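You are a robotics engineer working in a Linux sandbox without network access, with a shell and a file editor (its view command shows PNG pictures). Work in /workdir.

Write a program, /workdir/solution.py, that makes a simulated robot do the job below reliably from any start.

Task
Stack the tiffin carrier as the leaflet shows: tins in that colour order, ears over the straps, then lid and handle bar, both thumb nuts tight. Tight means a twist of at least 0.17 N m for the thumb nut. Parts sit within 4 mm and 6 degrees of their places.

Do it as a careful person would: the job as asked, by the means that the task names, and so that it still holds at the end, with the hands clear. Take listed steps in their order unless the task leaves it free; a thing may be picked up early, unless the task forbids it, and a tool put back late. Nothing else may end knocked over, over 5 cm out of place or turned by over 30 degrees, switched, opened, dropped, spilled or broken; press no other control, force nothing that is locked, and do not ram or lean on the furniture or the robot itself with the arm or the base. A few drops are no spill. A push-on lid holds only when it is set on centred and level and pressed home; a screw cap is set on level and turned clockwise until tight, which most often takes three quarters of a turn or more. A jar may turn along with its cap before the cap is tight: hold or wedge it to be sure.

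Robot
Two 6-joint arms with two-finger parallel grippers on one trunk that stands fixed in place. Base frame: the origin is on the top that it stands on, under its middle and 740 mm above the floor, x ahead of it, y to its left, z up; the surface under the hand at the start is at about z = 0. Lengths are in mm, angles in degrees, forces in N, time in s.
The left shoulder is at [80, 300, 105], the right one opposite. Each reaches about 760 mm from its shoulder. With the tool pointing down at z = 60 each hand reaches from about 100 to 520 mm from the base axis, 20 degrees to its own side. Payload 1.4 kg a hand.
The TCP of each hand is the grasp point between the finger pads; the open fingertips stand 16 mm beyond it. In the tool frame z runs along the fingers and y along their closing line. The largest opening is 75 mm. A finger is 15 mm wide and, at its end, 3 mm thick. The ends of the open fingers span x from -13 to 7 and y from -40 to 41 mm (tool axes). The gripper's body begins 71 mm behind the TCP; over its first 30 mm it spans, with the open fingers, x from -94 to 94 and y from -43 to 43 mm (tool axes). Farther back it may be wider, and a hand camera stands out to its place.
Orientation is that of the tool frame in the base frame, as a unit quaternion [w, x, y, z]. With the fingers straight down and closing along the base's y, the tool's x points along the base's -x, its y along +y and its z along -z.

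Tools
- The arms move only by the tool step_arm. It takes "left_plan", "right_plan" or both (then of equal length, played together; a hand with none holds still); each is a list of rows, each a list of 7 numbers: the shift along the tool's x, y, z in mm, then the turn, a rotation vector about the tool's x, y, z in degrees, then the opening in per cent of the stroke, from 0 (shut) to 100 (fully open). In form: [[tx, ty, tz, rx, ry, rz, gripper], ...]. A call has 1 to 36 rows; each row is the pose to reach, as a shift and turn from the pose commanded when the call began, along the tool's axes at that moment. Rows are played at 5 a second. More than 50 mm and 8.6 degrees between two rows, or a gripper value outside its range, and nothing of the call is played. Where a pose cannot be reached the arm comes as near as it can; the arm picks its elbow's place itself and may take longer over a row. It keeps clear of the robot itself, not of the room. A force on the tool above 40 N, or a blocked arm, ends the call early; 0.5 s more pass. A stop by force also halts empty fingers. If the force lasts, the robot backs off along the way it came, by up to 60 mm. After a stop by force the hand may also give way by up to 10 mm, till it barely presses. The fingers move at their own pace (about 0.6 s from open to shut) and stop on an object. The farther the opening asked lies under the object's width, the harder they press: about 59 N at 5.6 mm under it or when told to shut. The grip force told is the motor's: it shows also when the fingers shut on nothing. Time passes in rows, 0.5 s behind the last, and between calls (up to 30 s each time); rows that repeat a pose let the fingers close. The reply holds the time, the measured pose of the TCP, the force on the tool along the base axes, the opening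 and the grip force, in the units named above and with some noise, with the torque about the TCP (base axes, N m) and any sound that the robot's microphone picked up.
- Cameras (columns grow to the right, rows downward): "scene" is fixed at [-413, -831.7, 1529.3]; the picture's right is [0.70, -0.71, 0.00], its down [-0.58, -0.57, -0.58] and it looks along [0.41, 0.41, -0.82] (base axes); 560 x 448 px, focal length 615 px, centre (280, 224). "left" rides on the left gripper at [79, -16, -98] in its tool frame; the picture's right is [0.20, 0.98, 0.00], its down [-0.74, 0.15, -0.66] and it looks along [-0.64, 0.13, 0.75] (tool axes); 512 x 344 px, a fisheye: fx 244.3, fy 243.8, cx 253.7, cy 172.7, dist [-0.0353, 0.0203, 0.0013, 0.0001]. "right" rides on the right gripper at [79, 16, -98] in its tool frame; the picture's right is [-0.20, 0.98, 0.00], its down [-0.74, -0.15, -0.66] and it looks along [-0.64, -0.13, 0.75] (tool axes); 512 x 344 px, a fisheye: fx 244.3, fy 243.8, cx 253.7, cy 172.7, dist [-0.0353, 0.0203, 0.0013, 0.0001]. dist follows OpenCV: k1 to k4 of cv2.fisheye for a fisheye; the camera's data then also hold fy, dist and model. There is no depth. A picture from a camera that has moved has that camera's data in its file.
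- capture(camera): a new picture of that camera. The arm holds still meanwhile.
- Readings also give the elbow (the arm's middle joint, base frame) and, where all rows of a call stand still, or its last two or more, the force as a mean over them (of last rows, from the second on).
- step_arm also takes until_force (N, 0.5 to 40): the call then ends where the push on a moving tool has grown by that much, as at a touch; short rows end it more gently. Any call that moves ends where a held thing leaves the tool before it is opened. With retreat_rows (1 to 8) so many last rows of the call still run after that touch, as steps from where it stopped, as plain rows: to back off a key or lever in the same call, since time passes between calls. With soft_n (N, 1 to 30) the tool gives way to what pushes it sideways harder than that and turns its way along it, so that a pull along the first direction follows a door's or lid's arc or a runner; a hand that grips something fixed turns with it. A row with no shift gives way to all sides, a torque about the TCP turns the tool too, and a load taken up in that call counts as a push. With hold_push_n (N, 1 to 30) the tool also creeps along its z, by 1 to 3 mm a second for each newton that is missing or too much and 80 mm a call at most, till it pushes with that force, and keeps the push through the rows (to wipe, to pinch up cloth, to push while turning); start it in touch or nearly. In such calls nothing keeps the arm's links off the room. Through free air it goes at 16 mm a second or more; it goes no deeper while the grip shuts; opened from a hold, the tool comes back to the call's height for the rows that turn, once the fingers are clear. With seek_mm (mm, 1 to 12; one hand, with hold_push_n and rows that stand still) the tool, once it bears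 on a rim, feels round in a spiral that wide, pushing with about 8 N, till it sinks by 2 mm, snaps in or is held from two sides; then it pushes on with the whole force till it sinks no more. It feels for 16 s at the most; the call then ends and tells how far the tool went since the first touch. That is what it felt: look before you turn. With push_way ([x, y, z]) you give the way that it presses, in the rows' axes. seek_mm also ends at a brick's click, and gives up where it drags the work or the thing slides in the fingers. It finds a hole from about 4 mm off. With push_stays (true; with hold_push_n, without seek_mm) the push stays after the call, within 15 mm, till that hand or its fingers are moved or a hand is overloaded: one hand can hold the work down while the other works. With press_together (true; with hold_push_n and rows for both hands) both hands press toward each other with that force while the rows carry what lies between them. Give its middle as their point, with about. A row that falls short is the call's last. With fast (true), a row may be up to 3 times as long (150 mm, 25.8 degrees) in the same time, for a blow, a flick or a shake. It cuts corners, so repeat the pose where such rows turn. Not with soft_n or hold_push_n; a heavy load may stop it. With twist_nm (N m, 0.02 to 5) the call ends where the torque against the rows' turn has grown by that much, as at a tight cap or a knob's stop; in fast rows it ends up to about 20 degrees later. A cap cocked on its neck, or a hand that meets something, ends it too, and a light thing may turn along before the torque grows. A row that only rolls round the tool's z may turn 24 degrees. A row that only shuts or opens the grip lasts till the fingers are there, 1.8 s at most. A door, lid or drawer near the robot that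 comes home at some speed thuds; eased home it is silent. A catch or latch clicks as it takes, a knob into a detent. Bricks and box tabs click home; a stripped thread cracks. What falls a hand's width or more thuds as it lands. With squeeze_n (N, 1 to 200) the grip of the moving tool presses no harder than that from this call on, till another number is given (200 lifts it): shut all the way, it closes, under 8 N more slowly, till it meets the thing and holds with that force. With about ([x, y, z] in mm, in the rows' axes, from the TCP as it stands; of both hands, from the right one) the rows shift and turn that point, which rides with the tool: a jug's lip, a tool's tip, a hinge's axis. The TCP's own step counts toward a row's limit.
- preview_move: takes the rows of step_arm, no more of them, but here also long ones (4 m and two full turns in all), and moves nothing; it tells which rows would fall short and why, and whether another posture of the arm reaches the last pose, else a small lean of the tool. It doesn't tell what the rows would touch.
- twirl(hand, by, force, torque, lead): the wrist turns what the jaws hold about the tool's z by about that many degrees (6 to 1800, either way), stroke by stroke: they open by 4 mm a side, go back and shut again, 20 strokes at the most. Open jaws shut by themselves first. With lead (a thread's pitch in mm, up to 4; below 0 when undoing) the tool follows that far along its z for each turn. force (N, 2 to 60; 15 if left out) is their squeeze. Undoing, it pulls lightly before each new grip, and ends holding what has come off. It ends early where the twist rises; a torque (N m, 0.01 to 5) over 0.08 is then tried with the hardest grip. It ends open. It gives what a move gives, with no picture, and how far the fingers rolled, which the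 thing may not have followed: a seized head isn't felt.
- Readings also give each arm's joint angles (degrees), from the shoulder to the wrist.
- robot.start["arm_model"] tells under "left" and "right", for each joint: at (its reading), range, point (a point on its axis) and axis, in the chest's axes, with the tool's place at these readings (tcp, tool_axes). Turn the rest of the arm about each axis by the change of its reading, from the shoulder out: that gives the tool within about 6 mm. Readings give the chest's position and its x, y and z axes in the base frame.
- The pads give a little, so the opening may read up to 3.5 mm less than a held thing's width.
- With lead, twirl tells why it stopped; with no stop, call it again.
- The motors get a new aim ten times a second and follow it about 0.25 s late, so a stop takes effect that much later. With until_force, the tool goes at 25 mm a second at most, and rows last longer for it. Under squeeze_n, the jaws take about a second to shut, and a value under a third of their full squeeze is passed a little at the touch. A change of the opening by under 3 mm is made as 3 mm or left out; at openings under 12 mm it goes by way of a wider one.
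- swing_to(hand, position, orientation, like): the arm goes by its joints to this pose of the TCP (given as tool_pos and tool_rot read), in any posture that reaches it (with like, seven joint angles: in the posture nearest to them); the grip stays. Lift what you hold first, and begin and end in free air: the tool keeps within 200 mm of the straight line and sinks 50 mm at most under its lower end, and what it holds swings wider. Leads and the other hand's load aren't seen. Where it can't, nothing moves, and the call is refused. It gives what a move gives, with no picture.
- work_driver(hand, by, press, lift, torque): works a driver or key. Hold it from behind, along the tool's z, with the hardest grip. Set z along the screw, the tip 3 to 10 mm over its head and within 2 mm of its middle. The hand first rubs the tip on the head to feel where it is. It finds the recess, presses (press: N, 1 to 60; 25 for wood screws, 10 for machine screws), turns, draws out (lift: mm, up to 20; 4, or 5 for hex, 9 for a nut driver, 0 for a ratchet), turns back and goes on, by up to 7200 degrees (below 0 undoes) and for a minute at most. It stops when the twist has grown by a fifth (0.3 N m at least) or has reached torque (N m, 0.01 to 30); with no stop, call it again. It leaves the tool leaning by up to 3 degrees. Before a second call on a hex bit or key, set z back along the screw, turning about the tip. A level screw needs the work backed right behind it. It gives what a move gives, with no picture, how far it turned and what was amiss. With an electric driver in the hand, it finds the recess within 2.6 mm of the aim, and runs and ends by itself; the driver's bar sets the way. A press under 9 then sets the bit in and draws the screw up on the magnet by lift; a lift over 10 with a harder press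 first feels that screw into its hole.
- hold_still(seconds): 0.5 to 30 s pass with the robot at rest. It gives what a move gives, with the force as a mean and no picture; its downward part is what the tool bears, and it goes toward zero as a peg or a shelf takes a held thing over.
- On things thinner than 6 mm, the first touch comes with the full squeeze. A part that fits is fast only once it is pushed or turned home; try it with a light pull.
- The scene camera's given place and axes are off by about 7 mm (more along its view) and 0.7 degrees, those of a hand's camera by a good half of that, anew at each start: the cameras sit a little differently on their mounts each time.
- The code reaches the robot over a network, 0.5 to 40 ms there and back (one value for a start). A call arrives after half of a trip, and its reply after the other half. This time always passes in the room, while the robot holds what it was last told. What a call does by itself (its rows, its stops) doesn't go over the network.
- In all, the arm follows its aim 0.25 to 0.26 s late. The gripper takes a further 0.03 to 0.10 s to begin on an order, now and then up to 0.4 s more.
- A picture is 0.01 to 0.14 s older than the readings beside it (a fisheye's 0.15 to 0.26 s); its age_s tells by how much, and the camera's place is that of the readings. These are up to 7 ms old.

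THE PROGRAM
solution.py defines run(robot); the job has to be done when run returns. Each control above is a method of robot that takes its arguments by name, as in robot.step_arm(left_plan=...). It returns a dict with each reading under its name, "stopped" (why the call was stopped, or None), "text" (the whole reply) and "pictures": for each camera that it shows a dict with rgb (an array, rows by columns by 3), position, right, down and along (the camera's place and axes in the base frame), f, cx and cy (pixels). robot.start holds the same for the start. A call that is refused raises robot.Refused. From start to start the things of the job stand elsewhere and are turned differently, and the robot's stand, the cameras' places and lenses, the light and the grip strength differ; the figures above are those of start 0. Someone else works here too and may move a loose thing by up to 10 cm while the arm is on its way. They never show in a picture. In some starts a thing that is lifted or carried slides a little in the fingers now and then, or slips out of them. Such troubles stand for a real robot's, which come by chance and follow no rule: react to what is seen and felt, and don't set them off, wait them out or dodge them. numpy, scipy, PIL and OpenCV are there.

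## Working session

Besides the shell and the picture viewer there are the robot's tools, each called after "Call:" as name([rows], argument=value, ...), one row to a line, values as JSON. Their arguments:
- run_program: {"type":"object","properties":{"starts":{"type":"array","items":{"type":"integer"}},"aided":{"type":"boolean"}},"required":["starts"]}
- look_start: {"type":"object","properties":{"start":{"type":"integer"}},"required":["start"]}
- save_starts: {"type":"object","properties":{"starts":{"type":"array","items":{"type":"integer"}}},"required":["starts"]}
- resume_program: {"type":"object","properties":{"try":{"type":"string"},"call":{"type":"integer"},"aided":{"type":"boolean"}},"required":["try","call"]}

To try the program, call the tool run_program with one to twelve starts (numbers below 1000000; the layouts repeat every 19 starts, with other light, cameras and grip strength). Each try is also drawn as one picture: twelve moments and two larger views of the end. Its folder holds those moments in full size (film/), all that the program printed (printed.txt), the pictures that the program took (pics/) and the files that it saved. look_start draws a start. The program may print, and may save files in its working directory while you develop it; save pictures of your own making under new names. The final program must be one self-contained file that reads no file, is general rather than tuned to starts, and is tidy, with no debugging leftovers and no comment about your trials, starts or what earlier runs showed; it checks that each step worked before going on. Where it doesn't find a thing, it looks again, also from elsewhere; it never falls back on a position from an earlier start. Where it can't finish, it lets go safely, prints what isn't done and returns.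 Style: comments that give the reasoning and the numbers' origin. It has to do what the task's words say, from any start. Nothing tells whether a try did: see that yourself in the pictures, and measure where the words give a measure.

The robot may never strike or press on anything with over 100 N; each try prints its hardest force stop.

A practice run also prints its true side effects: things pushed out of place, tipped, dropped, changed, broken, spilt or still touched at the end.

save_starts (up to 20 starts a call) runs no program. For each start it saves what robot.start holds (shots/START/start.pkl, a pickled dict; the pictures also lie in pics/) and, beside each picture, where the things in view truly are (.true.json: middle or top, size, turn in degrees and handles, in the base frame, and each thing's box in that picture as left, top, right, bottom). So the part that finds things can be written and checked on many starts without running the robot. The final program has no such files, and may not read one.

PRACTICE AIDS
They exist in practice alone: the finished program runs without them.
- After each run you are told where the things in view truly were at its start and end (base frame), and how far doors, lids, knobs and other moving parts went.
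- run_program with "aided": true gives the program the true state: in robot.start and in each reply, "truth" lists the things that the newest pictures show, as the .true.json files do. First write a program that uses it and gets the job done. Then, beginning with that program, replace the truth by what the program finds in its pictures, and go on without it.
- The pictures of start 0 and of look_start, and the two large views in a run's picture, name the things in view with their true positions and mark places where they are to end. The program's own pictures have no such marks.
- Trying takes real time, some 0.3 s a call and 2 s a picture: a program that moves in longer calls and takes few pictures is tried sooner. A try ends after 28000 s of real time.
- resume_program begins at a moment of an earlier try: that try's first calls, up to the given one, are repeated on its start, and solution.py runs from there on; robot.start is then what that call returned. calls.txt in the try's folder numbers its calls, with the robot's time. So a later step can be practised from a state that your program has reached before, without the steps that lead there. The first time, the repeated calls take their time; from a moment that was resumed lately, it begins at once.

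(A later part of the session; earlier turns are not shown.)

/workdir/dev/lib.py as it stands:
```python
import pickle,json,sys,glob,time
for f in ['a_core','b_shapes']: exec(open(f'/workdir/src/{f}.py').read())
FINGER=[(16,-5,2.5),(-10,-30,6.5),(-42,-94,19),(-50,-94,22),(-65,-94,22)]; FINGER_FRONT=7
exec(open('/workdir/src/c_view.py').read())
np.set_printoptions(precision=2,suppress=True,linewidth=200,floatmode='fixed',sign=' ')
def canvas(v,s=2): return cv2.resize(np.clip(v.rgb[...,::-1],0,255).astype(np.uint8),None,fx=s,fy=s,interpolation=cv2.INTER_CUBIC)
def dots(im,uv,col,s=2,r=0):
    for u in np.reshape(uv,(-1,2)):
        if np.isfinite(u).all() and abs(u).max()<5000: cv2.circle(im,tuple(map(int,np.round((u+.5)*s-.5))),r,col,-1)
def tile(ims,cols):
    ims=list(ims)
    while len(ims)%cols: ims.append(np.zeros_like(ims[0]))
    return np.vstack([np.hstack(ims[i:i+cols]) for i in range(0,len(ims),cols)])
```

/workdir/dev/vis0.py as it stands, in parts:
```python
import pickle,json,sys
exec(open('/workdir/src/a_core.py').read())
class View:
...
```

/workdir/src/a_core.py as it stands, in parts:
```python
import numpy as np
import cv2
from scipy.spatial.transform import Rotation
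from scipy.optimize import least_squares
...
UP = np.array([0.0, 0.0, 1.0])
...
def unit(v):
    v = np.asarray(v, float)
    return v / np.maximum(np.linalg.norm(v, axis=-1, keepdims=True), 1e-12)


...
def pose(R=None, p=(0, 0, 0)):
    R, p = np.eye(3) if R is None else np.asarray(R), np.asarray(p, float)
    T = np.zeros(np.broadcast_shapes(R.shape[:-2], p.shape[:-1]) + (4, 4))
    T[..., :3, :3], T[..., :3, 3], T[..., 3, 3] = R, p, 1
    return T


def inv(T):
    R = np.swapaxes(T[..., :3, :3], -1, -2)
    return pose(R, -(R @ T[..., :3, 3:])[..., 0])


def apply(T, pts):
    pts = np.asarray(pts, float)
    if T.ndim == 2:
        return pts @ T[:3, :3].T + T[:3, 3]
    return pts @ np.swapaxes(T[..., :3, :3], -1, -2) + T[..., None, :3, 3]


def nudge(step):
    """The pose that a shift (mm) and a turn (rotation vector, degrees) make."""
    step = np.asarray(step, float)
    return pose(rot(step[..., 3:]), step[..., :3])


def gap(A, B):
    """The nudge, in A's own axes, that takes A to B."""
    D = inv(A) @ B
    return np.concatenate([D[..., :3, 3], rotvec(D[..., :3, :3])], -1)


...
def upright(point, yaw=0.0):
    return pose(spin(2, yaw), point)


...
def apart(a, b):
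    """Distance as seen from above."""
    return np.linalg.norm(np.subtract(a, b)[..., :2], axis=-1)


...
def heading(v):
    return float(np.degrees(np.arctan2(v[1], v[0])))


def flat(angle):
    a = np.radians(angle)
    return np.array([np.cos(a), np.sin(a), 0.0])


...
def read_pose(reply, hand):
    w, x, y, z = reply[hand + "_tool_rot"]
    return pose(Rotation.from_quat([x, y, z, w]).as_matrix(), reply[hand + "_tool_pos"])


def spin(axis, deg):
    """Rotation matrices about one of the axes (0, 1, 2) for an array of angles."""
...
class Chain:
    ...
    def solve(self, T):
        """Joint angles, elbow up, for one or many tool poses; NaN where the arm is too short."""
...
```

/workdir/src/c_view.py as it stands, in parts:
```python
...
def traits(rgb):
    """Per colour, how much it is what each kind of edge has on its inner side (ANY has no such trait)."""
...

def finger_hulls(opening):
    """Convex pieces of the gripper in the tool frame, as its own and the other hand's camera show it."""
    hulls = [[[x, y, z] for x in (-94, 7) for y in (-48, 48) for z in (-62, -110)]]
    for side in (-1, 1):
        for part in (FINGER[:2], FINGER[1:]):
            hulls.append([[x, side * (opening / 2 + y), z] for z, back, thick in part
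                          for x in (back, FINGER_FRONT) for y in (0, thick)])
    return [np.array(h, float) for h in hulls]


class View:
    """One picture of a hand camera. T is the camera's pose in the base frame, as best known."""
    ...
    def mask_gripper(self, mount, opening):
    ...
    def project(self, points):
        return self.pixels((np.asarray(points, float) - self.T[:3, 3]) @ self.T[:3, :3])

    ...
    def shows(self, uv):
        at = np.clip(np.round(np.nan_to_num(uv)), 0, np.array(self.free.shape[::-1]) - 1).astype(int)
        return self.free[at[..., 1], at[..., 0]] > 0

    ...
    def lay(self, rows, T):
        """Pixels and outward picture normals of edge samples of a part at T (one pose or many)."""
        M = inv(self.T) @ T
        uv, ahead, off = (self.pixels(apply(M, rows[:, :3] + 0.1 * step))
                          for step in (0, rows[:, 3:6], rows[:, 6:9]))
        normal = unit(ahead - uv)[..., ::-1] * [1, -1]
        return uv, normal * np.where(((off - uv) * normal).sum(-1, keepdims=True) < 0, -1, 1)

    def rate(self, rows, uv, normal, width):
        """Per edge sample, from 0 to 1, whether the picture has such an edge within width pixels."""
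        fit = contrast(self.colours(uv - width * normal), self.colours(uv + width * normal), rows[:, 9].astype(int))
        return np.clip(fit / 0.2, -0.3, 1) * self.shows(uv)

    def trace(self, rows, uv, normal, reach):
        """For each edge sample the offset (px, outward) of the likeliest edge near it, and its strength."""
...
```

View /workdir/dev/a.png

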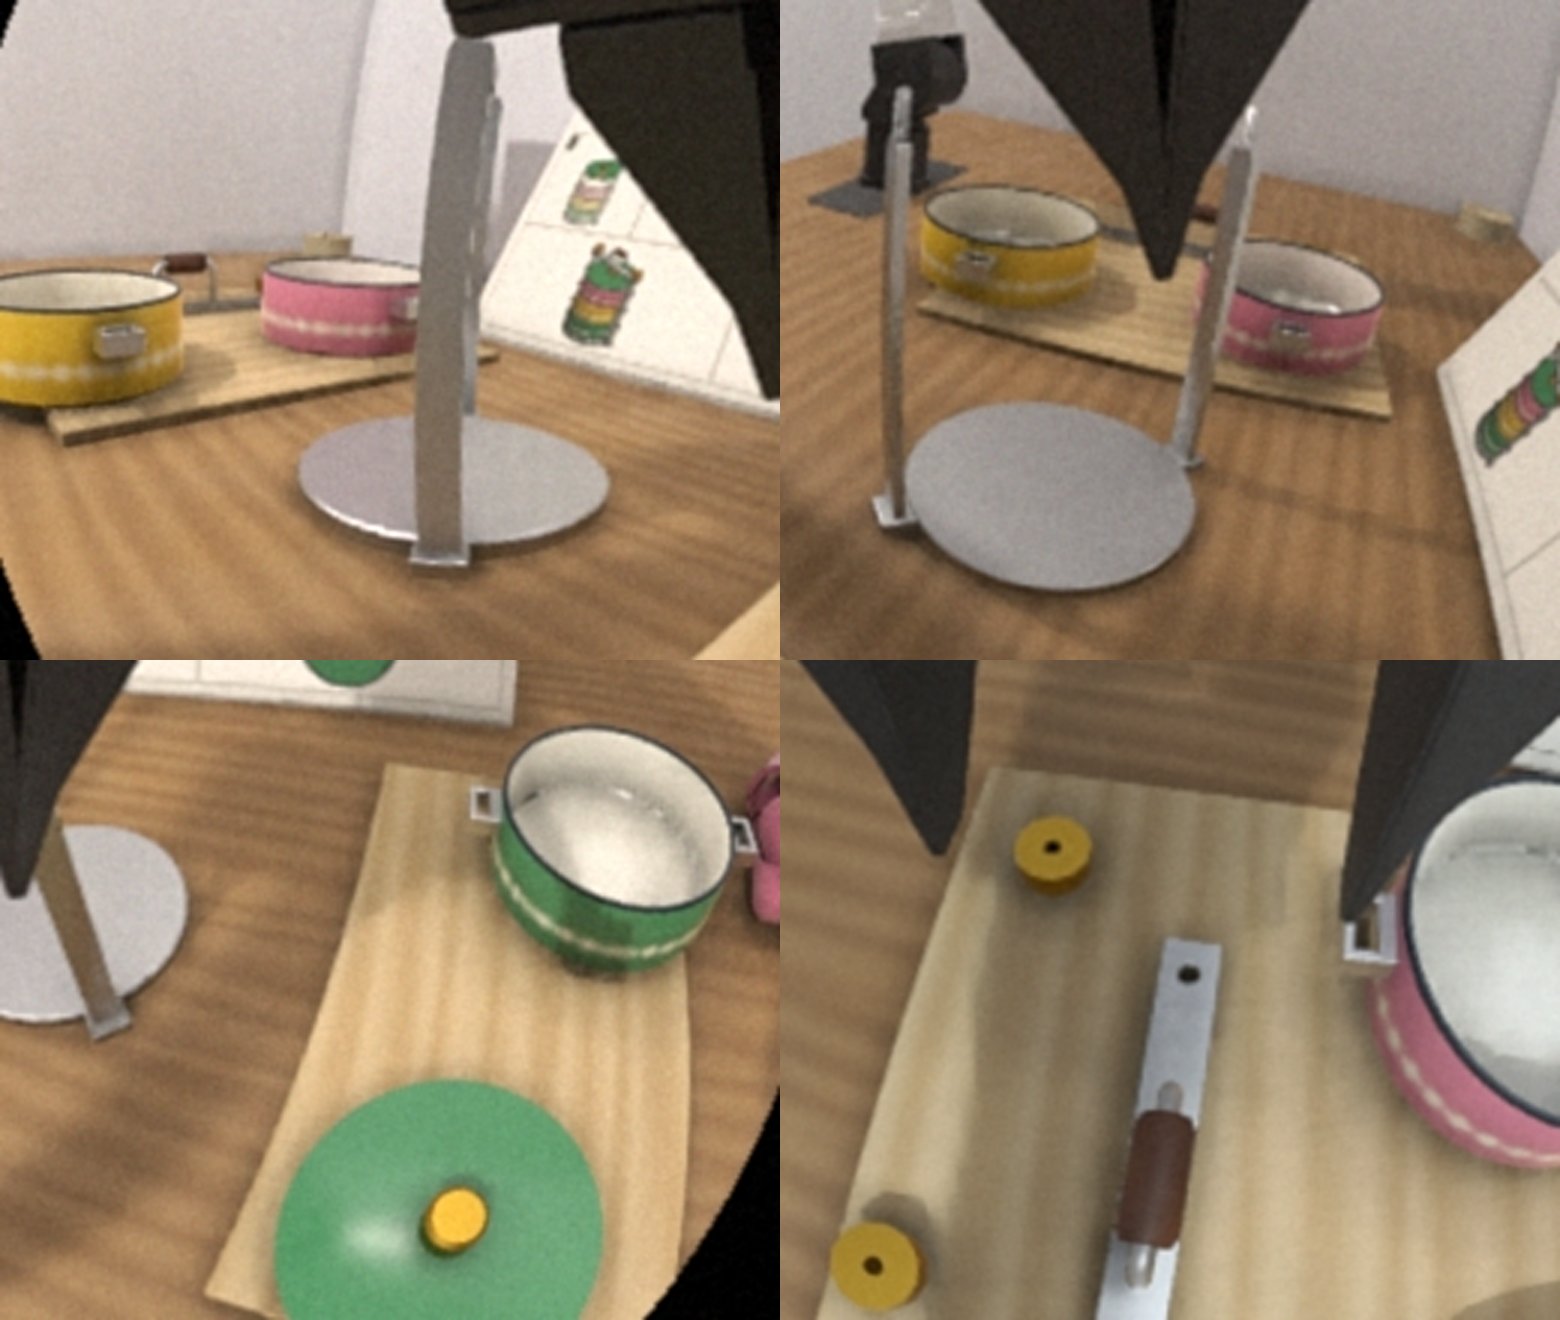

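```bash
cd /workdir && python3 - <<'E'
s=open('dev/b_shapes_old.py').read().rstrip('\n')
s+='''


def brim(radius, z, round_off, kind, count, eye):
    """The outline, as seen from eye, of a plate whose edge is rounded off."""
    core = ring(radius - round_off, z, kind, count)
    both = flanks(core, round_off, eye)
    return both[(both[:, 6:9] * np.tile(core[:, 6:9], (2, 1))).sum(1) > 0]


def sides(radius, z0, z1, kind, count, eye, x=0.0):
    """The two upright outlines of a cylinder as seen from eye."""
    foot = np.array([x, 0.0, 0.0])
    turn = np.degrees(np.arccos(min(radius / apart(eye, foot), 1)))
    ways = [flat(heading(eye - foot) + s * turn) for s in BOTH]
    return np.vstack([line(foot + radius * w + z0 * UP, foot + radius * w + z1 * UP, w, kind, count) for w in ways])


def beads(points, radius):
    """Balls as rows of x, y, z and radius: what moves is checked against solids in this form."""
    return np.c_[points, np.full(len(points), radius)]


class Shape:
    """A kind of part. Its axes: z up from the middle of its underside, x through its ears or holes.

    All sizes were measured by fitting these edges to close pictures of the parts.
    """
    period = 180.0      # it looks the same after this turn; 0 if it is round
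    lying = [np.eye(3)]  # the tilts in which it is looked for


class Frame(Shape):
    DISC, DISC_Z, DISC_EDGE = 62.8, 6.8, 0.8
    TAB_X, TAB_Y, TAB_Z = 76.5, 9.2, 7.0
    STRAP_X, STRAP_Y, STRAP_TOP = 2.4, 6.9, 156.6
    STUD, STUD_TOP = 2.4, 173.0
    outline = ring(DISC, DISC_Z, STEEL, 32)
    solids = [drum(DISC - 1, 0, DISC_Z)] + [
        solid for x, w, y, top, r, end in [(s * SPAN, STRAP_X, STRAP_Y, STRAP_TOP, STUD, STUD_TOP) for s in ()]
        for solid in ()]
'''
E
cat > src/b_shapes.py <<'E'


# ---------------------------------------------------------------- shapes

BOTH = (-1, 1)

# What sets the inner side of an edge apart from its outer side.
ANY, DARK, LIGHT, STEEL, GREEN, BRASS = range(6)


class Solid:
    """A box, or with round_ a cylinder along its z: it hides what is behind it and is kept clear of."""

    def __init__(self, centre, half, round_=False, axes=None):
        self.T, self.half, self.round = pose(axes, centre), np.array(half, float), round_

    def moved(self, T):
        T = T @ self.T
        return Solid(T[:3, 3], self.half, self.round, T[:3, :3])

    def local(self, points):
        return (points - self.T[:3, 3]) @ self.T[:3, :3]

    def distance(self, points):
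        p = np.abs(self.local(points))
        if self.round:
            p = np.stack([np.hypot(p[..., 0], p[..., 1]), p[..., 2]], -1) - self.half[1:]
        else:
            p = p - self.half
        return np.sqrt((np.maximum(p, 0) ** 2).sum(-1)) + np.minimum(p.max(-1), 0)

    def hides(self, eye, points, grow):
        """Whether the lines of sight from eye to points pass through the solid, grown by so much."""
        o, half = self.local(eye), self.half + grow
        d = self.local(points) - o + 1e-9
        near, far = (-np.sign(d) * half - o) / d, (np.sign(d) * half - o) / d
        if self.round:
            a, b = (d[..., :2] ** 2).sum(-1), d[..., :2] @ o[:2]
            room = b * b - a * (o[:2] @ o[:2] - half[0] ** 2)
            root = np.sign(room) * np.sqrt(np.abs(room))
            near[..., :2], far[..., :2] = ((-b - root) / a)[..., None], ((-b + root) / a)[..., None]
        return np.maximum(near.max(-1), 0) < np.minimum(far.min(-1), 1)


def block(x0, x1, half_y, z0, z1):
    return Solid([(x0 + x1) / 2, 0, (z0 + z1) / 2], [abs(x1 - x0) / 2, half_y, (z1 - z0) / 2])


def drum(radius, z0, z1, x=0.0):
    return Solid([x, 0, (z0 + z1) / 2], [radius, radius, (z1 - z0) / 2], True)


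def beads(points, radius):
    """Balls as rows of x, y, z and radius: what moves is checked against solids in this form."""
    return np.c_[points, np.full(len(points), radius)]


def edges(points, along, outward, kind):
    """Samples of an edge as rows: place (3), direction (3), the way off the part (3), kind."""
    rows = np.empty((len(points), 10))
    rows[:, :3], rows[:, 3:6], rows[:, 6:9], rows[:, 9] = points, along, outward, kind
    return rows


def line(a, b, outward, kind, count):
    a, b = np.array(a, float), np.array(b, float)
    share = (np.arange(count) + 1.0) / (count + 1)
    return edges(a + share[:, None] * (b - a), unit(b - a), outward, kind)


def ring(radius, z, kind, count, x=0.0):
    a = (np.arange(count) + 0.5) * 2 * np.pi / count
    out = np.stack([np.cos(a), np.sin(a), 0 * a], -1)
    return edges(out * radius + [x, 0, z], out[:, [1, 0, 2]] * [-1, 1, 0], out, kind)


def oblong(x0, x1, half_y, z, kind, counts, way=1):
    """The four sides of a level rectangle; counts are for the sides at x0, at x1 and along x."""
    out = np.sign(x1 - x0) * way
    return np.vstack([line([x0, -half_y, z], [x0, half_y, z], [-out, 0, 0], kind, counts[0]),
                      line([x1, -half_y, z], [x1, half_y, z], [out, 0, 0], kind, counts[1])]
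                     + [line([x0, s * half_y, z], [x1, s * half_y, z], [0, s * way, 0], kind, counts[2])
                        for s in BOTH])


def flanks(core, radius, eye):
    """Both outlines, as seen from eye, of a round rod or wire whose middle runs along core."""
    out = unit(np.cross(core[:, 3:6], core[:, :3] - eye))
    return np.vstack([edges(core[:, :3] + s * radius * out, core[:, 3:6], s * out, core[:, 9]) for s in BOTH])


def brim(radius, z, round_off, kind, count, eye):
    """The outline, as seen from eye, of a round plate whose edge is rounded off."""
    core = ring(radius - round_off, z, kind, count)
    both = flanks(core, round_off, eye)
    return both[(both[:, 6:9] * np.tile(core[:, 6:9], (2, 1))).sum(1) > 0]


def sides(radius, z0, z1, kind, count, eye, x=0.0):
    """The two upright outlines of a cylinder as seen from eye."""
    foot = np.array([x, 0.0, 0.0])
    turn = np.degrees(np.arccos(radius / max(apart(eye, foot), radius)))
    ways = [flat(heading(eye - foot) + s * turn) for s in BOTH]
    return np.vstack([line(foot + radius * w + z0 * UP, foot + radius * w + z1 * UP, w, kind, count) for w in ways])


def facing(rows, eye):
    """Which samples of a ring lie on the side of its cylinder that eye sees."""
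    return ((eye - rows[:, :3]) * rows[:, 6:9]).sum(1) > 0


# The parts. Their axes: z up from the middle of the underside, x through the straps, ears or holes.
# All sizes (mm) were measured by fitting these edges to close pictures of the parts.

SPAN = 68.5  # from the carrier's middle to each strap


class Shape:
    """A kind of part: `outline` is the level figure it is searched by, `edges` are what it is measured by."""
    round = False
    outline, solids, balls = None, (), None

    def edges(self, eye):
        raise NotImplementedError


class Frame(Shape):
    DISC, DISC_Z, DISC_EDGE = 62.8, 6.8, 0.5
    TAB_X, TAB_Y, TAB_Z = 76.5, 9.2, 7.0
    STRAP_X, STRAP_Y, STRAP_TOP = 2.4, 6.9, 156.6
    STUD, STUD_TOP = 2.4, 173.0

    def __init__(self):
        self.outline = ring(self.DISC, self.DISC_Z, STEEL, 32)
        self.solids = [drum(self.DISC - 1, 0, self.DISC_Z - 0.5)]
        for x in (-SPAN, SPAN):
            self.solids += [block(x - self.STRAP_X, x + self.STRAP_X, self.STRAP_Y, 0, self.STRAP_TOP),
                            drum(self.STUD, self.STRAP_TOP - 1, self.STUD_TOP, x)]

    def edges(self, eye):
        rows = [brim(self.DISC, self.DISC_Z, self.DISC_EDGE, STEEL, 60, eye)]
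        for s in BOTH:
            x = s * SPAN
            rows += [oblong(s * self.DISC, s * self.TAB_X, self.TAB_Y, self.TAB_Z, STEEL, (0, 3, 2)),
                     oblong(x - self.STRAP_X, x + self.STRAP_X, self.STRAP_Y, self.STRAP_TOP, ANY, (3, 3, 0)),
                     sides(self.STUD, self.STRAP_TOP, self.STUD_TOP, ANY, 8, eye, x)]
            rows += [line([x + dx, y, 10], [x + dx, y, 152], [dx, y, 0], ANY, 14)
                     for dx in (-self.STRAP_X, self.STRAP_X) for y in (-self.STRAP_Y, self.STRAP_Y)]
        return np.vstack(rows)


class Tin(Shape):
    RIM, RIM_Z, WIRE, WALL = 58.5, 43.65, 1.32, 58.9
    EAR_X, EAR_Y, EAR_FOOT, EAR_TOP = 75.0, 11.0, 27.4, 37.0
    SLOT_X, SLOT_Y = 3.4, 7.85

    def __init__(self):
        inner = ring(self.RIM - self.WIRE, self.RIM_Z, LIGHT, 32)
        self.outline = np.vstack([inner, ring(self.RIM + self.WIRE, self.RIM_Z, DARK, 32)[::2]])
        self.solids = [drum(self.WALL - 0.5, 0, self.RIM_Z - 2)]
        self.solids += [block(s * self.RIM, s * self.EAR_X, self.EAR_Y, self.EAR_FOOT, self.EAR_TOP) for s in BOTH]
        self.balls = np.vstack([beads(ring(49, z, ANY, 16)[:, :3], 12) for z in (12, 34)]
                               + [beads([[0, 0, 40]], 40), beads([[s * 67, 0, 32] for s in BOTH], 12)])

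    def edges(self, eye):
        rows = [flanks(ring(self.RIM, self.RIM_Z, DARK, 60), self.WIRE, eye), sides(self.WALL, 8, 38, ANY, 4, eye)]
        for s in BOTH:
            near, far = s * (SPAN - self.SLOT_X), s * (SPAN + self.SLOT_X)
            rows += [oblong(s * 60, s * self.EAR_X, self.EAR_Y, self.EAR_TOP, STEEL, (0, 5, 3)),
                     oblong(near, far, self.SLOT_Y, self.EAR_TOP, LIGHT, (3, 3, 1), -1),
                     oblong(s * 60, s * self.EAR_X, self.EAR_Y, self.EAR_FOOT, ANY, (0, 3, 2))]
        return np.vstack(rows)


class Lid(Shape):
    round = True
    EDGE, EDGE_Z = 60.0, 8.0
    KNOB, KNOB_FOOT, KNOB_TOP = 9.5, 15.0, 27.0

    def __init__(self):
        self.outline = ring(self.EDGE, self.EDGE_Z, GREEN, 32)
        self.solids = [drum(self.EDGE - 1, 0, self.EDGE_Z - 0.5), drum(30, 0, 12),
                       drum(self.KNOB - 1, 0, self.KNOB_TOP)]
        self.balls = np.vstack([beads(ring(radius, 8, ANY, count)[:, :3], 8) for radius, count in ((53, 24), (30, 12))])

    def edges(self, eye):
        return np.vstack([ring(self.EDGE, self.EDGE_Z, GREEN, 60), ring(self.KNOB - 0.5, self.KNOB_TOP, LIGHT, 12),
                          sides(self.KNOB, self.KNOB_FOOT, self.KNOB_TOP, BRASS, 2, eye)])


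class Bar(Shape):
    END, SIDE, TOP, HOLE = 79.9, 8.9, 6.0, 2.9
    GRIP, GRIP_X, GRIP_Z = 7.3, 17.7, 36.3
    POST, POST_X = 2.8, 24.0

    def __init__(self):
        self.outline = oblong(-self.END, self.END, self.SIDE, self.TOP, STEEL, (2, 2, 10))
        self.solids = [block(-self.END, self.END, self.SIDE, 0, self.TOP),
                       Solid([0, 0, self.GRIP_Z], [self.GRIP, self.GRIP, self.GRIP_X], True, spin(1, 90))]
        self.solids += [drum(self.POST, 0, self.GRIP_Z + 2, s * self.POST_X) for s in BOTH]
        self.balls = beads([[x, 0, 10] for x in np.linspace(-72, 72, 13)], 10)

    def edges(self, eye):
        core = line([-self.GRIP_X, 0, self.GRIP_Z], [self.GRIP_X, 0, self.GRIP_Z], UP, DARK, 6)
        rows = [oblong(-self.END, self.END, self.SIDE, self.TOP, STEEL, (5, 5, 20)), flanks(core, self.GRIP, eye)]
        for s in BOTH:
            rows += [ring(self.HOLE, self.TOP, DARK, 8, s * SPAN), sides(self.POST, 6, 28, ANY, 3, eye, s * self.POST_X)]
        return np.vstack(rows)


class Nut(Shape):
    round = True
    RIM, FOOT, TOP, BORE, HUB = 12.25, 4.3, 14.0, 2.4, 6.0

    def __init__(self):
        self.outline = ring(self.RIM, 9.0, BRASS, 16)
        self.solids = [drum(self.RIM, self.FOOT, self.TOP), drum(self.HUB, 0, self.FOOT + 1)]
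        self.balls = beads(ring(7, 7, ANY, 6)[:, :3], 6)

    def edges(self, eye):
        top, foot = ring(self.RIM, self.TOP, BRASS, 24), ring(self.RIM, self.FOOT, BRASS, 24)
        # Where two of its own faces meet in the picture, both sides are brass.
        top[facing(top, eye) & (eye[2] > self.TOP), 9] = ANY
        foot[facing(foot, eye) & (eye[2] < self.FOOT), 9] = ANY
        top[facing(top, eye), 6:9], foot[facing(foot, eye), 6:9] = UP, -UP
        return np.vstack([top, foot, sides(self.RIM, self.FOOT, self.TOP, BRASS, 2, eye),
                          ring(self.BORE, self.TOP, DARK, 8), ring(self.BORE, 0, DARK, 8)])


FRAME, TIN, LID, BAR, NUT = Frame(), Tin(), Lid(), Bar(), Nut()
E
python3 - <<'E'
s=open('/workdir/src/c_view.py').read()
s=s.replace('''def finger_hulls(opening):''','''# A finger in the tool frame, measured in the other hand's pictures: at each z, the x of its back edge
# and its thickness. Its front edge, on the camera's side, runs straight.
FINGER = [(16, -5, 2.5), (-10, -30, 6.5), (-35, -62, 16), (-42, -94, 19), (-62, -94, 22)]
FINGER_FRONT = 7.0


def finger_hulls(opening):''')
s=s.replace("for part in (FINGER[:2], FINGER[1:]):","for piece in (FINGER[:2], FINGER[1:3], FINGER[2:]):").replace("for z, back, thick in part","for z, back, thick in piece")
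open('/workdir/src/c_view.py','w').write(s)
E
cat > src/d_find.py <<'E'


# ---------------------------------------------------------------- finding parts in a picture

class Sighting:
    """A part's pose as fitted to one picture's edges.

    T: the pose; weight: how firmly the edges fix a nudge of it (inverse covariance); pull: the nudge that they
    would still make but for the expectation; count: edge samples in view; share: how many of them were found.
    """

    def __init__(self, view, shape, T, spread, blockers, reaches=(6, 4, 3, 2, 2), expected=None):
        expected = T if expected is None else expected
        stiffness = np.linalg.inv(spread)
        self.T, self.count, self.share = T, 0, 0.0
        for reach in reaches:
            rows, uv, normal = in_view(view, shape, self.T, blockers)
            if len(rows) < 10:
                return
            offset, strength = view.trace(rows, uv, normal, reach)
            slopes = view.slopes(rows, self.T, normal)
            sure = rows[:, 9] != ANY
            back, step = gap(self.T, expected), np.zeros(6)
            # The band in which edges count narrows from pass to pass, so that strangers drop out.
            for band in np.linspace(reach / 2, max(reach / 5, 0.5), 5):
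                # 0.35 px is the scatter of a clear edge about the fitted outline.
                trust = strength * np.where(sure, 1, 0.4) / (1 + ((offset - slopes @ step) / band) ** 2) ** 2 / 0.35 ** 2
                self.weight = slopes.T @ (slopes * trust[:, None])
                step = np.linalg.solve(self.weight + stiffness, slopes.T @ (trust * offset) + stiffness @ back)
            self.T = self.T @ nudge(step)
        left = offset - slopes @ step
        self.pull = np.linalg.solve(self.weight + 1e-4 * np.eye(6), slopes.T @ (trust * left))
        self.rows, self.found = rows, (np.abs(left) < 0.9) & (strength > 0.2)
        self.count = int(sure.sum())
        self.share = self.found[sure].sum() / max(self.count, 1)


def in_view(view, shape, T, blockers):
    """The edge samples of a part at T that the picture should show, with their pixels and normals."""
    eye = apply(inv(T), view.T[:3, 3])
    rows = shape.edges(eye)
    uv, normal = view.lay(rows, T)
    keep = view.shows(uv)
    if keep.any():
        points = apply(T, rows[:, :3])
        for solid in shape.solids:
            keep &= ~solid.hides(eye, rows[:, :3], -0.3)
        for solid in blockers:
            keep &= ~solid.hides(view.T[:3, 3], points, 0.4)
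    return rows[keep], uv[keep], normal[keep]


def best_of(view, rows, poses, width, count=1):
    """The poses at which the picture has most of these edges."""
    score = view.rate(rows, *view.lay(rows, poses), width).sum(-1)
    return poses[np.argsort(-score)[:count]]


def outline_peaks(view, shape, level, middle, span, count):
    """Scores and places of the best matches of a part's outline, as it lies level with its underside at `level`.

    The picture is redrawn as seen from above, where the outline has the same size everywhere.
    """
    pitch, rows = 1.25, shape.outline
    steps = np.arange(-span - 80, span + 80, pitch)
    spots = np.stack([*np.meshgrid(middle[0] + steps, middle[1] + steps), np.zeros((len(steps),) * 2)], -1)
    spots[..., 2] = level + rows[0, 2]
    uv = view.project(spots).astype(np.float32)
    top = traits(cv2.remap(view.rgb, uv, None, cv2.INTER_LINEAR)).astype(np.float32)
    shown = view.shows(uv)
    slopes = {}
    for kind in set(rows[:, 9].astype(int)):
        smooth = cv2.GaussianBlur(top[..., kind], (0, 0), 0.7)
        dx, dy = (cv2.Sobel(smooth, cv2.CV_32F, *order, scale=1 / 8) for order in ((1, 0), (0, 1)))
        # Any edge that is clearly above the grain (0.012 a pixel) counts alike; only its direction matters.
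        scale = shown / (np.hypot(dx, dy) + np.float32(0.012))
        slopes[kind] = dx * scale, dy * scale

    @lru_cache(maxsize=None)
    def answer(kind, angle):
        way = flat(angle).astype(np.float32)
        agree = np.maximum(-(slopes[kind][0] * way[0] + slopes[kind][1] * way[1]), 0) ** 3
        return np.pad(cv2.dilate(agree, np.ones((5, 5), np.uint8))[::2, ::2], 40)

    size, peaks = (len(steps) + 1) // 2, []
    for yaw in np.arange(0, 180, 4.0) if shape is BAR else [0.0]:
        score = np.zeros((size, size), np.float32)
        for row in rows:
            column, line_ = np.round(spin(2, yaw)[:2] @ row[:3] / pitch / 2).astype(int) + 40
            angle = round((heading(row[6:9]) + yaw) / 22.5) % 16 * 22.5
            score += answer(int(row[9]), angle)[line_:line_ + size, column:column + size]
        score = cv2.blur(score, (2, 2)) / len(rows)
        for at in np.argwhere((score > 0.15) & (score == cv2.dilate(score, np.ones((9, 9), np.uint8)))):
            peaks.append((float(score[tuple(at)]), upright([*spots[tuple(2 * at)][:2] - pitch, level], yaw)))
    return distinct(peaks, count)


def distinct(peaks, count):
    """The best few of scored poses that lie at different places."""
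    kept = []
    for score, T in sorted(peaks, key=lambda peak: -peak[0]):
        if len(kept) < count and all(apart(T[:3, 3], other[:3, 3]) > 20 for _, other in kept):
            kept.append((score, T))
    return kept


def spread_of(level, height, lean, turn):
    """Covariance of a nudge from its standard deviations: across, upward (mm), in tilt and in turn (degrees)."""
    return np.diag(np.array([level, level, height, lean, lean, turn], float) ** 2)


def work_out(view, shape, T, blockers):
    """The sighting that a match of the outline at T leads to, with the part's turn or tilt settled."""
    loose = spread_of(20, 20, 4, 10)
    if shape is NUT:
        return work_out_nut(view, T, blockers)
    if shape in (TIN, FRAME):
        # The round outline first, then the turn at which ears or straps show best.
        T = Sighting(view, shape, T, spread_of(20, 20, 4, 0.1), blockers, (8, 5, 3)).T
        turns = [T @ upright(0 * UP, yaw) for yaw in np.arange(0, 180, 2.0)]
        rated = [view.rate(*in_view(view, shape, turn, ()), 1.5) for turn in turns]
        best = np.argsort([-(score - 0.3).sum() for score in rated])[:3]
        seen = [Sighting(view, shape, turns[i], loose, blockers, (4, 3, 2, 2)) for i in best]
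        return max(seen, key=lambda sighting: sighting.count and sighting.found.mean())
    return Sighting(view, shape, T, loose, blockers, (8, 6, 4, 3, 2, 2))


def work_out_nut(view, T, blockers):
    return Sighting(view, NUT, T, spread_of(20, 5, 30, 1), blockers, (6, 4, 3, 2, 2))
E
python3 - <<'E'
s=open('/workdir/src/c_view.py').read()
s=s.replace('''    def rate(self, rows''','''    def slopes(self, rows, T, normal):
        """How far (px, outward) each edge sample moves for each component of a nudge of its part."""
        uv = self.project(apply(T, rows[:, None, :3] + 0.01 * np.vstack([np.zeros(3), np.eye(3)])))
        shift = ((uv[:, 1:] - uv[:, :1]) * normal[:, None]).sum(-1) / 0.01
        return np.c_[shift, np.radians(np.cross(rows[:, :3], shift))]

    def rate(self, rows''')
open('/workdir/src/c_view.py','w').write(s)
s=open('/workdir/src/a_core.py').read()
s=s.replace("import numpy as np\nimport cv2\n","from functools import lru_cache\n\nimport cv2\nimport numpy as np\n")
open('/workdir/src/a_core.py','w').write(s)
s=open('/workdir/dev/lib.py').read().split('\n')
s=['import pickle,json,sys,glob,time,os',"for _f in sorted(glob.glob('/workdir/src/*.py')): exec(compile(open(_f).read(),_f,'exec'))"]+s[4:]
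open('/workdir/dev/lib.py','w').write('\n'.join(s))
E
cat > dev/t1.py <<'E'
exec(open('dev/lib.py').read())
N={'tiffin tin':TIN,'tiffin carrier frame':FRAME,'tiffin lid':LID,'handle bar':BAR,'thumb nut':NUT}
ims=[]
for run in sys.argv[1:]:
    L=pickle.load(open(f'runs/{run}/log.pkl','rb')); last=L[0][2]; k=0
    gain={}
    for h in ('left','right'):
        v=View(last['pictures'][h]); f=v.free.copy(); v.mask_gripper(inv(read_pose(last,h))@v.T,75)
        m=cv2.erode(((f>0)&(v.free==0)).astype(np.uint8),np.ones((31,31),np.uint8))>0
        c=np.median(v.rgb[m]/v.rgb[m].mean(-1,keepdims=True),0); gain[h]=1/c; print(h,gain[h])
    for n,kw,r,c in L:
        if n!='capture': last=r; continue
        h=kw['camera']; k+=1
        if k%5: continue
        v=View(r['pictures'][h],gain[h]); v.mask_gripper(inv(read_pose(last,h))@v.T,last[h+'_gripper_width'])
        im=canvas(v,1); mid=v.T[:3,3]+unit(v.T[:3,2]*[1,1,0])*150; out=''
        for name,sh in N.items():
            t=time.time(); P=[]
            for lv in ((-20,5,30) if sh not in(NUT,) else (5,)): P+=outline_peaks(v,sh,lv,mid,250,3)
            t1=time.time()-t; t=time.time(); out+=' | '+name.split()[-1]
            for sc,T in distinct(P,3):
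                if sc<.25: continue
                s=work_out(v,sh,T,[])
                d=min([apart(s.T[:3,3],x['centre']) for x in r['truth'] if x['name']==name]+[999])
                out+=' (%.2f %.2f %d d%d)'%(sc,s.share,s.count,d)
                if s.share>.55: uv=v.project(apply(s.T,s.rows[:,:3])); dots(im,uv[s.found],(255,255,0),1); dots(im,uv[~s.found],(0,0,255),1)
            #out+=' %.1f %.1f'%(t1,time.time()-t)
        print(out); ims.append(im[::-1,::-1])
cv2.imwrite('dev/a.png',tile(ims,3))
E
export OMP_NUM_THREADS=1 OPENBLAS_NUM_THREADS=1; time python3 dev/t1.py 005_start3 005_start8
```

```text
left [ 0.99  1.01  1.00]
right [ 1.01  1.01  0.99]
 | tin (0.29 0.21 148 d207) (0.27 0.39 158 d180) (0.25 0.64 152 d20) | frame (0.48 0.73 64 d20) (0.30 0.89 62 d292) (0.27 0.47 64 d19) | lid (0.53 0.86 76 d27) (0.39 0.68 76 d227) (0.37 0.83 76 d27) | bar (0.31 0.34 59 d371) (0.30 0.34 59 d366) (0.28 0.34 59 d362) | nut (0.59 0.50 38 d589) (0.44 0.79 38 d240) (0.34 0.43 61 d472)
 | tin (0.44 0.95 158 d21) (0.44 0.52 158 d17) (0.33 0.29 153 d59) | frame (0.54 0.82 62 d226) (0.33 0.84 61 d224) (0.28 0.95 40 d23) | lid (0.50 0.93 56 d4) (0.39 0.63 76 d186) (0.32 0.95 56 d4) | bar (0.29 0.41 74 d512) (0.29 0.40 75 d508) (0.28 0.44 59 d414) | nut (0.75 0.71 38 d542) (0.35 0.52 50 d404) (0.32 0.65 34 d377)
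 | tin (0.42 0.85 141 d9) (0.38 0.94 83 d8) (0.34 0.42 158 d158) | frame (0.44 0.70 63 d170) (0.30 0.85 34 d255) (0.28 0.51 63 d150) | lid (0.41 0.56 70 d396) (0.28 0.56 70 d390) | bar (0.34 0.45 56 d47) (0.33 0.91 34 d10) (0.32 0.40 50 d26) | nut (0.72 0.92 37 d7) (0.33 0.86 14 d247) (0.31 0.21 33 d150)
 | tin (0.65 0.95 158 d2) (0.47 0.47 158 d163) (0.39 0.35 126 d41) | frame (0.52 0.71 62 d175) (0.47 0.90 70 d5) (0.30 0.90 70 d5) | lid (0.46 0.59 76 d400) (0.33 0.72 76 d252) (0.26 0.77 75 d11) | bar (0.31 0.45 60 d246) (0.30 0.40 62 d270) (0.29 0.44 59 d311) | nut (0.37 0.63 38 d243) (0.29 0.34 38 d332) (0.28 0.48 42 d338)
 | tin (0.44 0.89 114 d3) (0.36 0.87 141 d5) (0.35 0.87 141 d5) | frame (0.47 0.85 53 d242) (0.33 0.71 62 d174) | lid (0.32 0.44 72 d405) (0.28 0.67 63 d396) | bar (0.34 0.52 54 d60) (0.32 0.55 53 d54) (0.31 0.85 40 d6) | nut (0.70 0.97 37 d2) (0.41 0.14 37 d156) (0.35 0.58 38 d239)
left [ 0.95  1.01  1.05]
right [ 0.95  1.00  1.06]
 | tin (0.39 0.55 158 d210) (0.32 0.55 158 d210) (0.31 0.95 65 d20) | frame (0.60 0.93 67 d11) (0.32 0.64 61 d18) (0.25 0.50 66 d400) | lid (0.39 0.72 76 d219) | bar (0.36 0.37 60 d193) (0.33 0.49 70 d325) (0.32 0.57 63 d269) | nut (0.35 0.47 38 d250) (0.28 0.63 35 d254) (0.25 0.51 37 d208)
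 | tin (0.72 0.94 158 d12) (0.39 0.49 157 d17) (0.36 0.56 158 d188) | frame (0.48 0.89 71 d12) (0.44 0.89 71 d12) (0.29 0.89 71 d12) | lid (0.38 0.71 76 d200) (0.28 0.71 76 d200) (0.27 0.58 76 d168) | bar (0.29 0.42 71 d646) (0.29 0.38 69 d639) (0.27 0.38 68 d650) | nut (0.49 0.58 38 d491) (0.39 0.58 38 d410) (0.35 0.72 39 d456)
 | tin (0.64 0.95 158 d4) (0.43 0.86 158 d2) (0.39 0.42 154 d22) | frame (0.39 0.80 61 d217) (0.33 0.66 64 d227) | lid (0.31 0.60 73 d444) | bar (0.49 0.97 59 d2) (0.45 0.97 59 d0) (0.44 0.97 58 d3) | nut (0.50 0.61 33 d15) (0.49 0.68 37 d10) (0.36 0.24 38 d246)
 | tin (0.67 0.90 158 d4) (0.58 0.86 158 d1) (0.48 0.48 150 d14) | frame (0.56 0.67 63 d227) (0.49 0.77 57 d8) (0.48 0.82 61 d238) | lid (0.52 0.82 76 d20) (0.37 0.75 76 d450) (0.31 0.79 76 d20) | bar (0.51 0.93 74 d8) (0.48 0.93 74 d9) (0.42 0.92 75 d8) | nut (0.59 0.56 43 d632) (0.48 0.97 38 d9) (0.47 0.18 38 d292)
 | tin (0.54 0.96 142 d5) (0.39 0.36 144 d21) (0.34 0.44 158 d205) | frame (0.42 0.62 63 d6) (0.39 0.90 61 d15) (0.38 0.70 54 d216) | lid (0.31 0.61 76 d228) (0.27 0.62 76 d227) | bar (0.54 0.91 68 d1) (0.51 0.75 68 d10) (0.48 0.90 68 d2) | nut (0.50 0.78 37 d18) (0.49 0.87 38 d10) (0.38 0.32 38 d281)
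real	0m34.461s
user	0m31.520s
sys	0m2.226s
```

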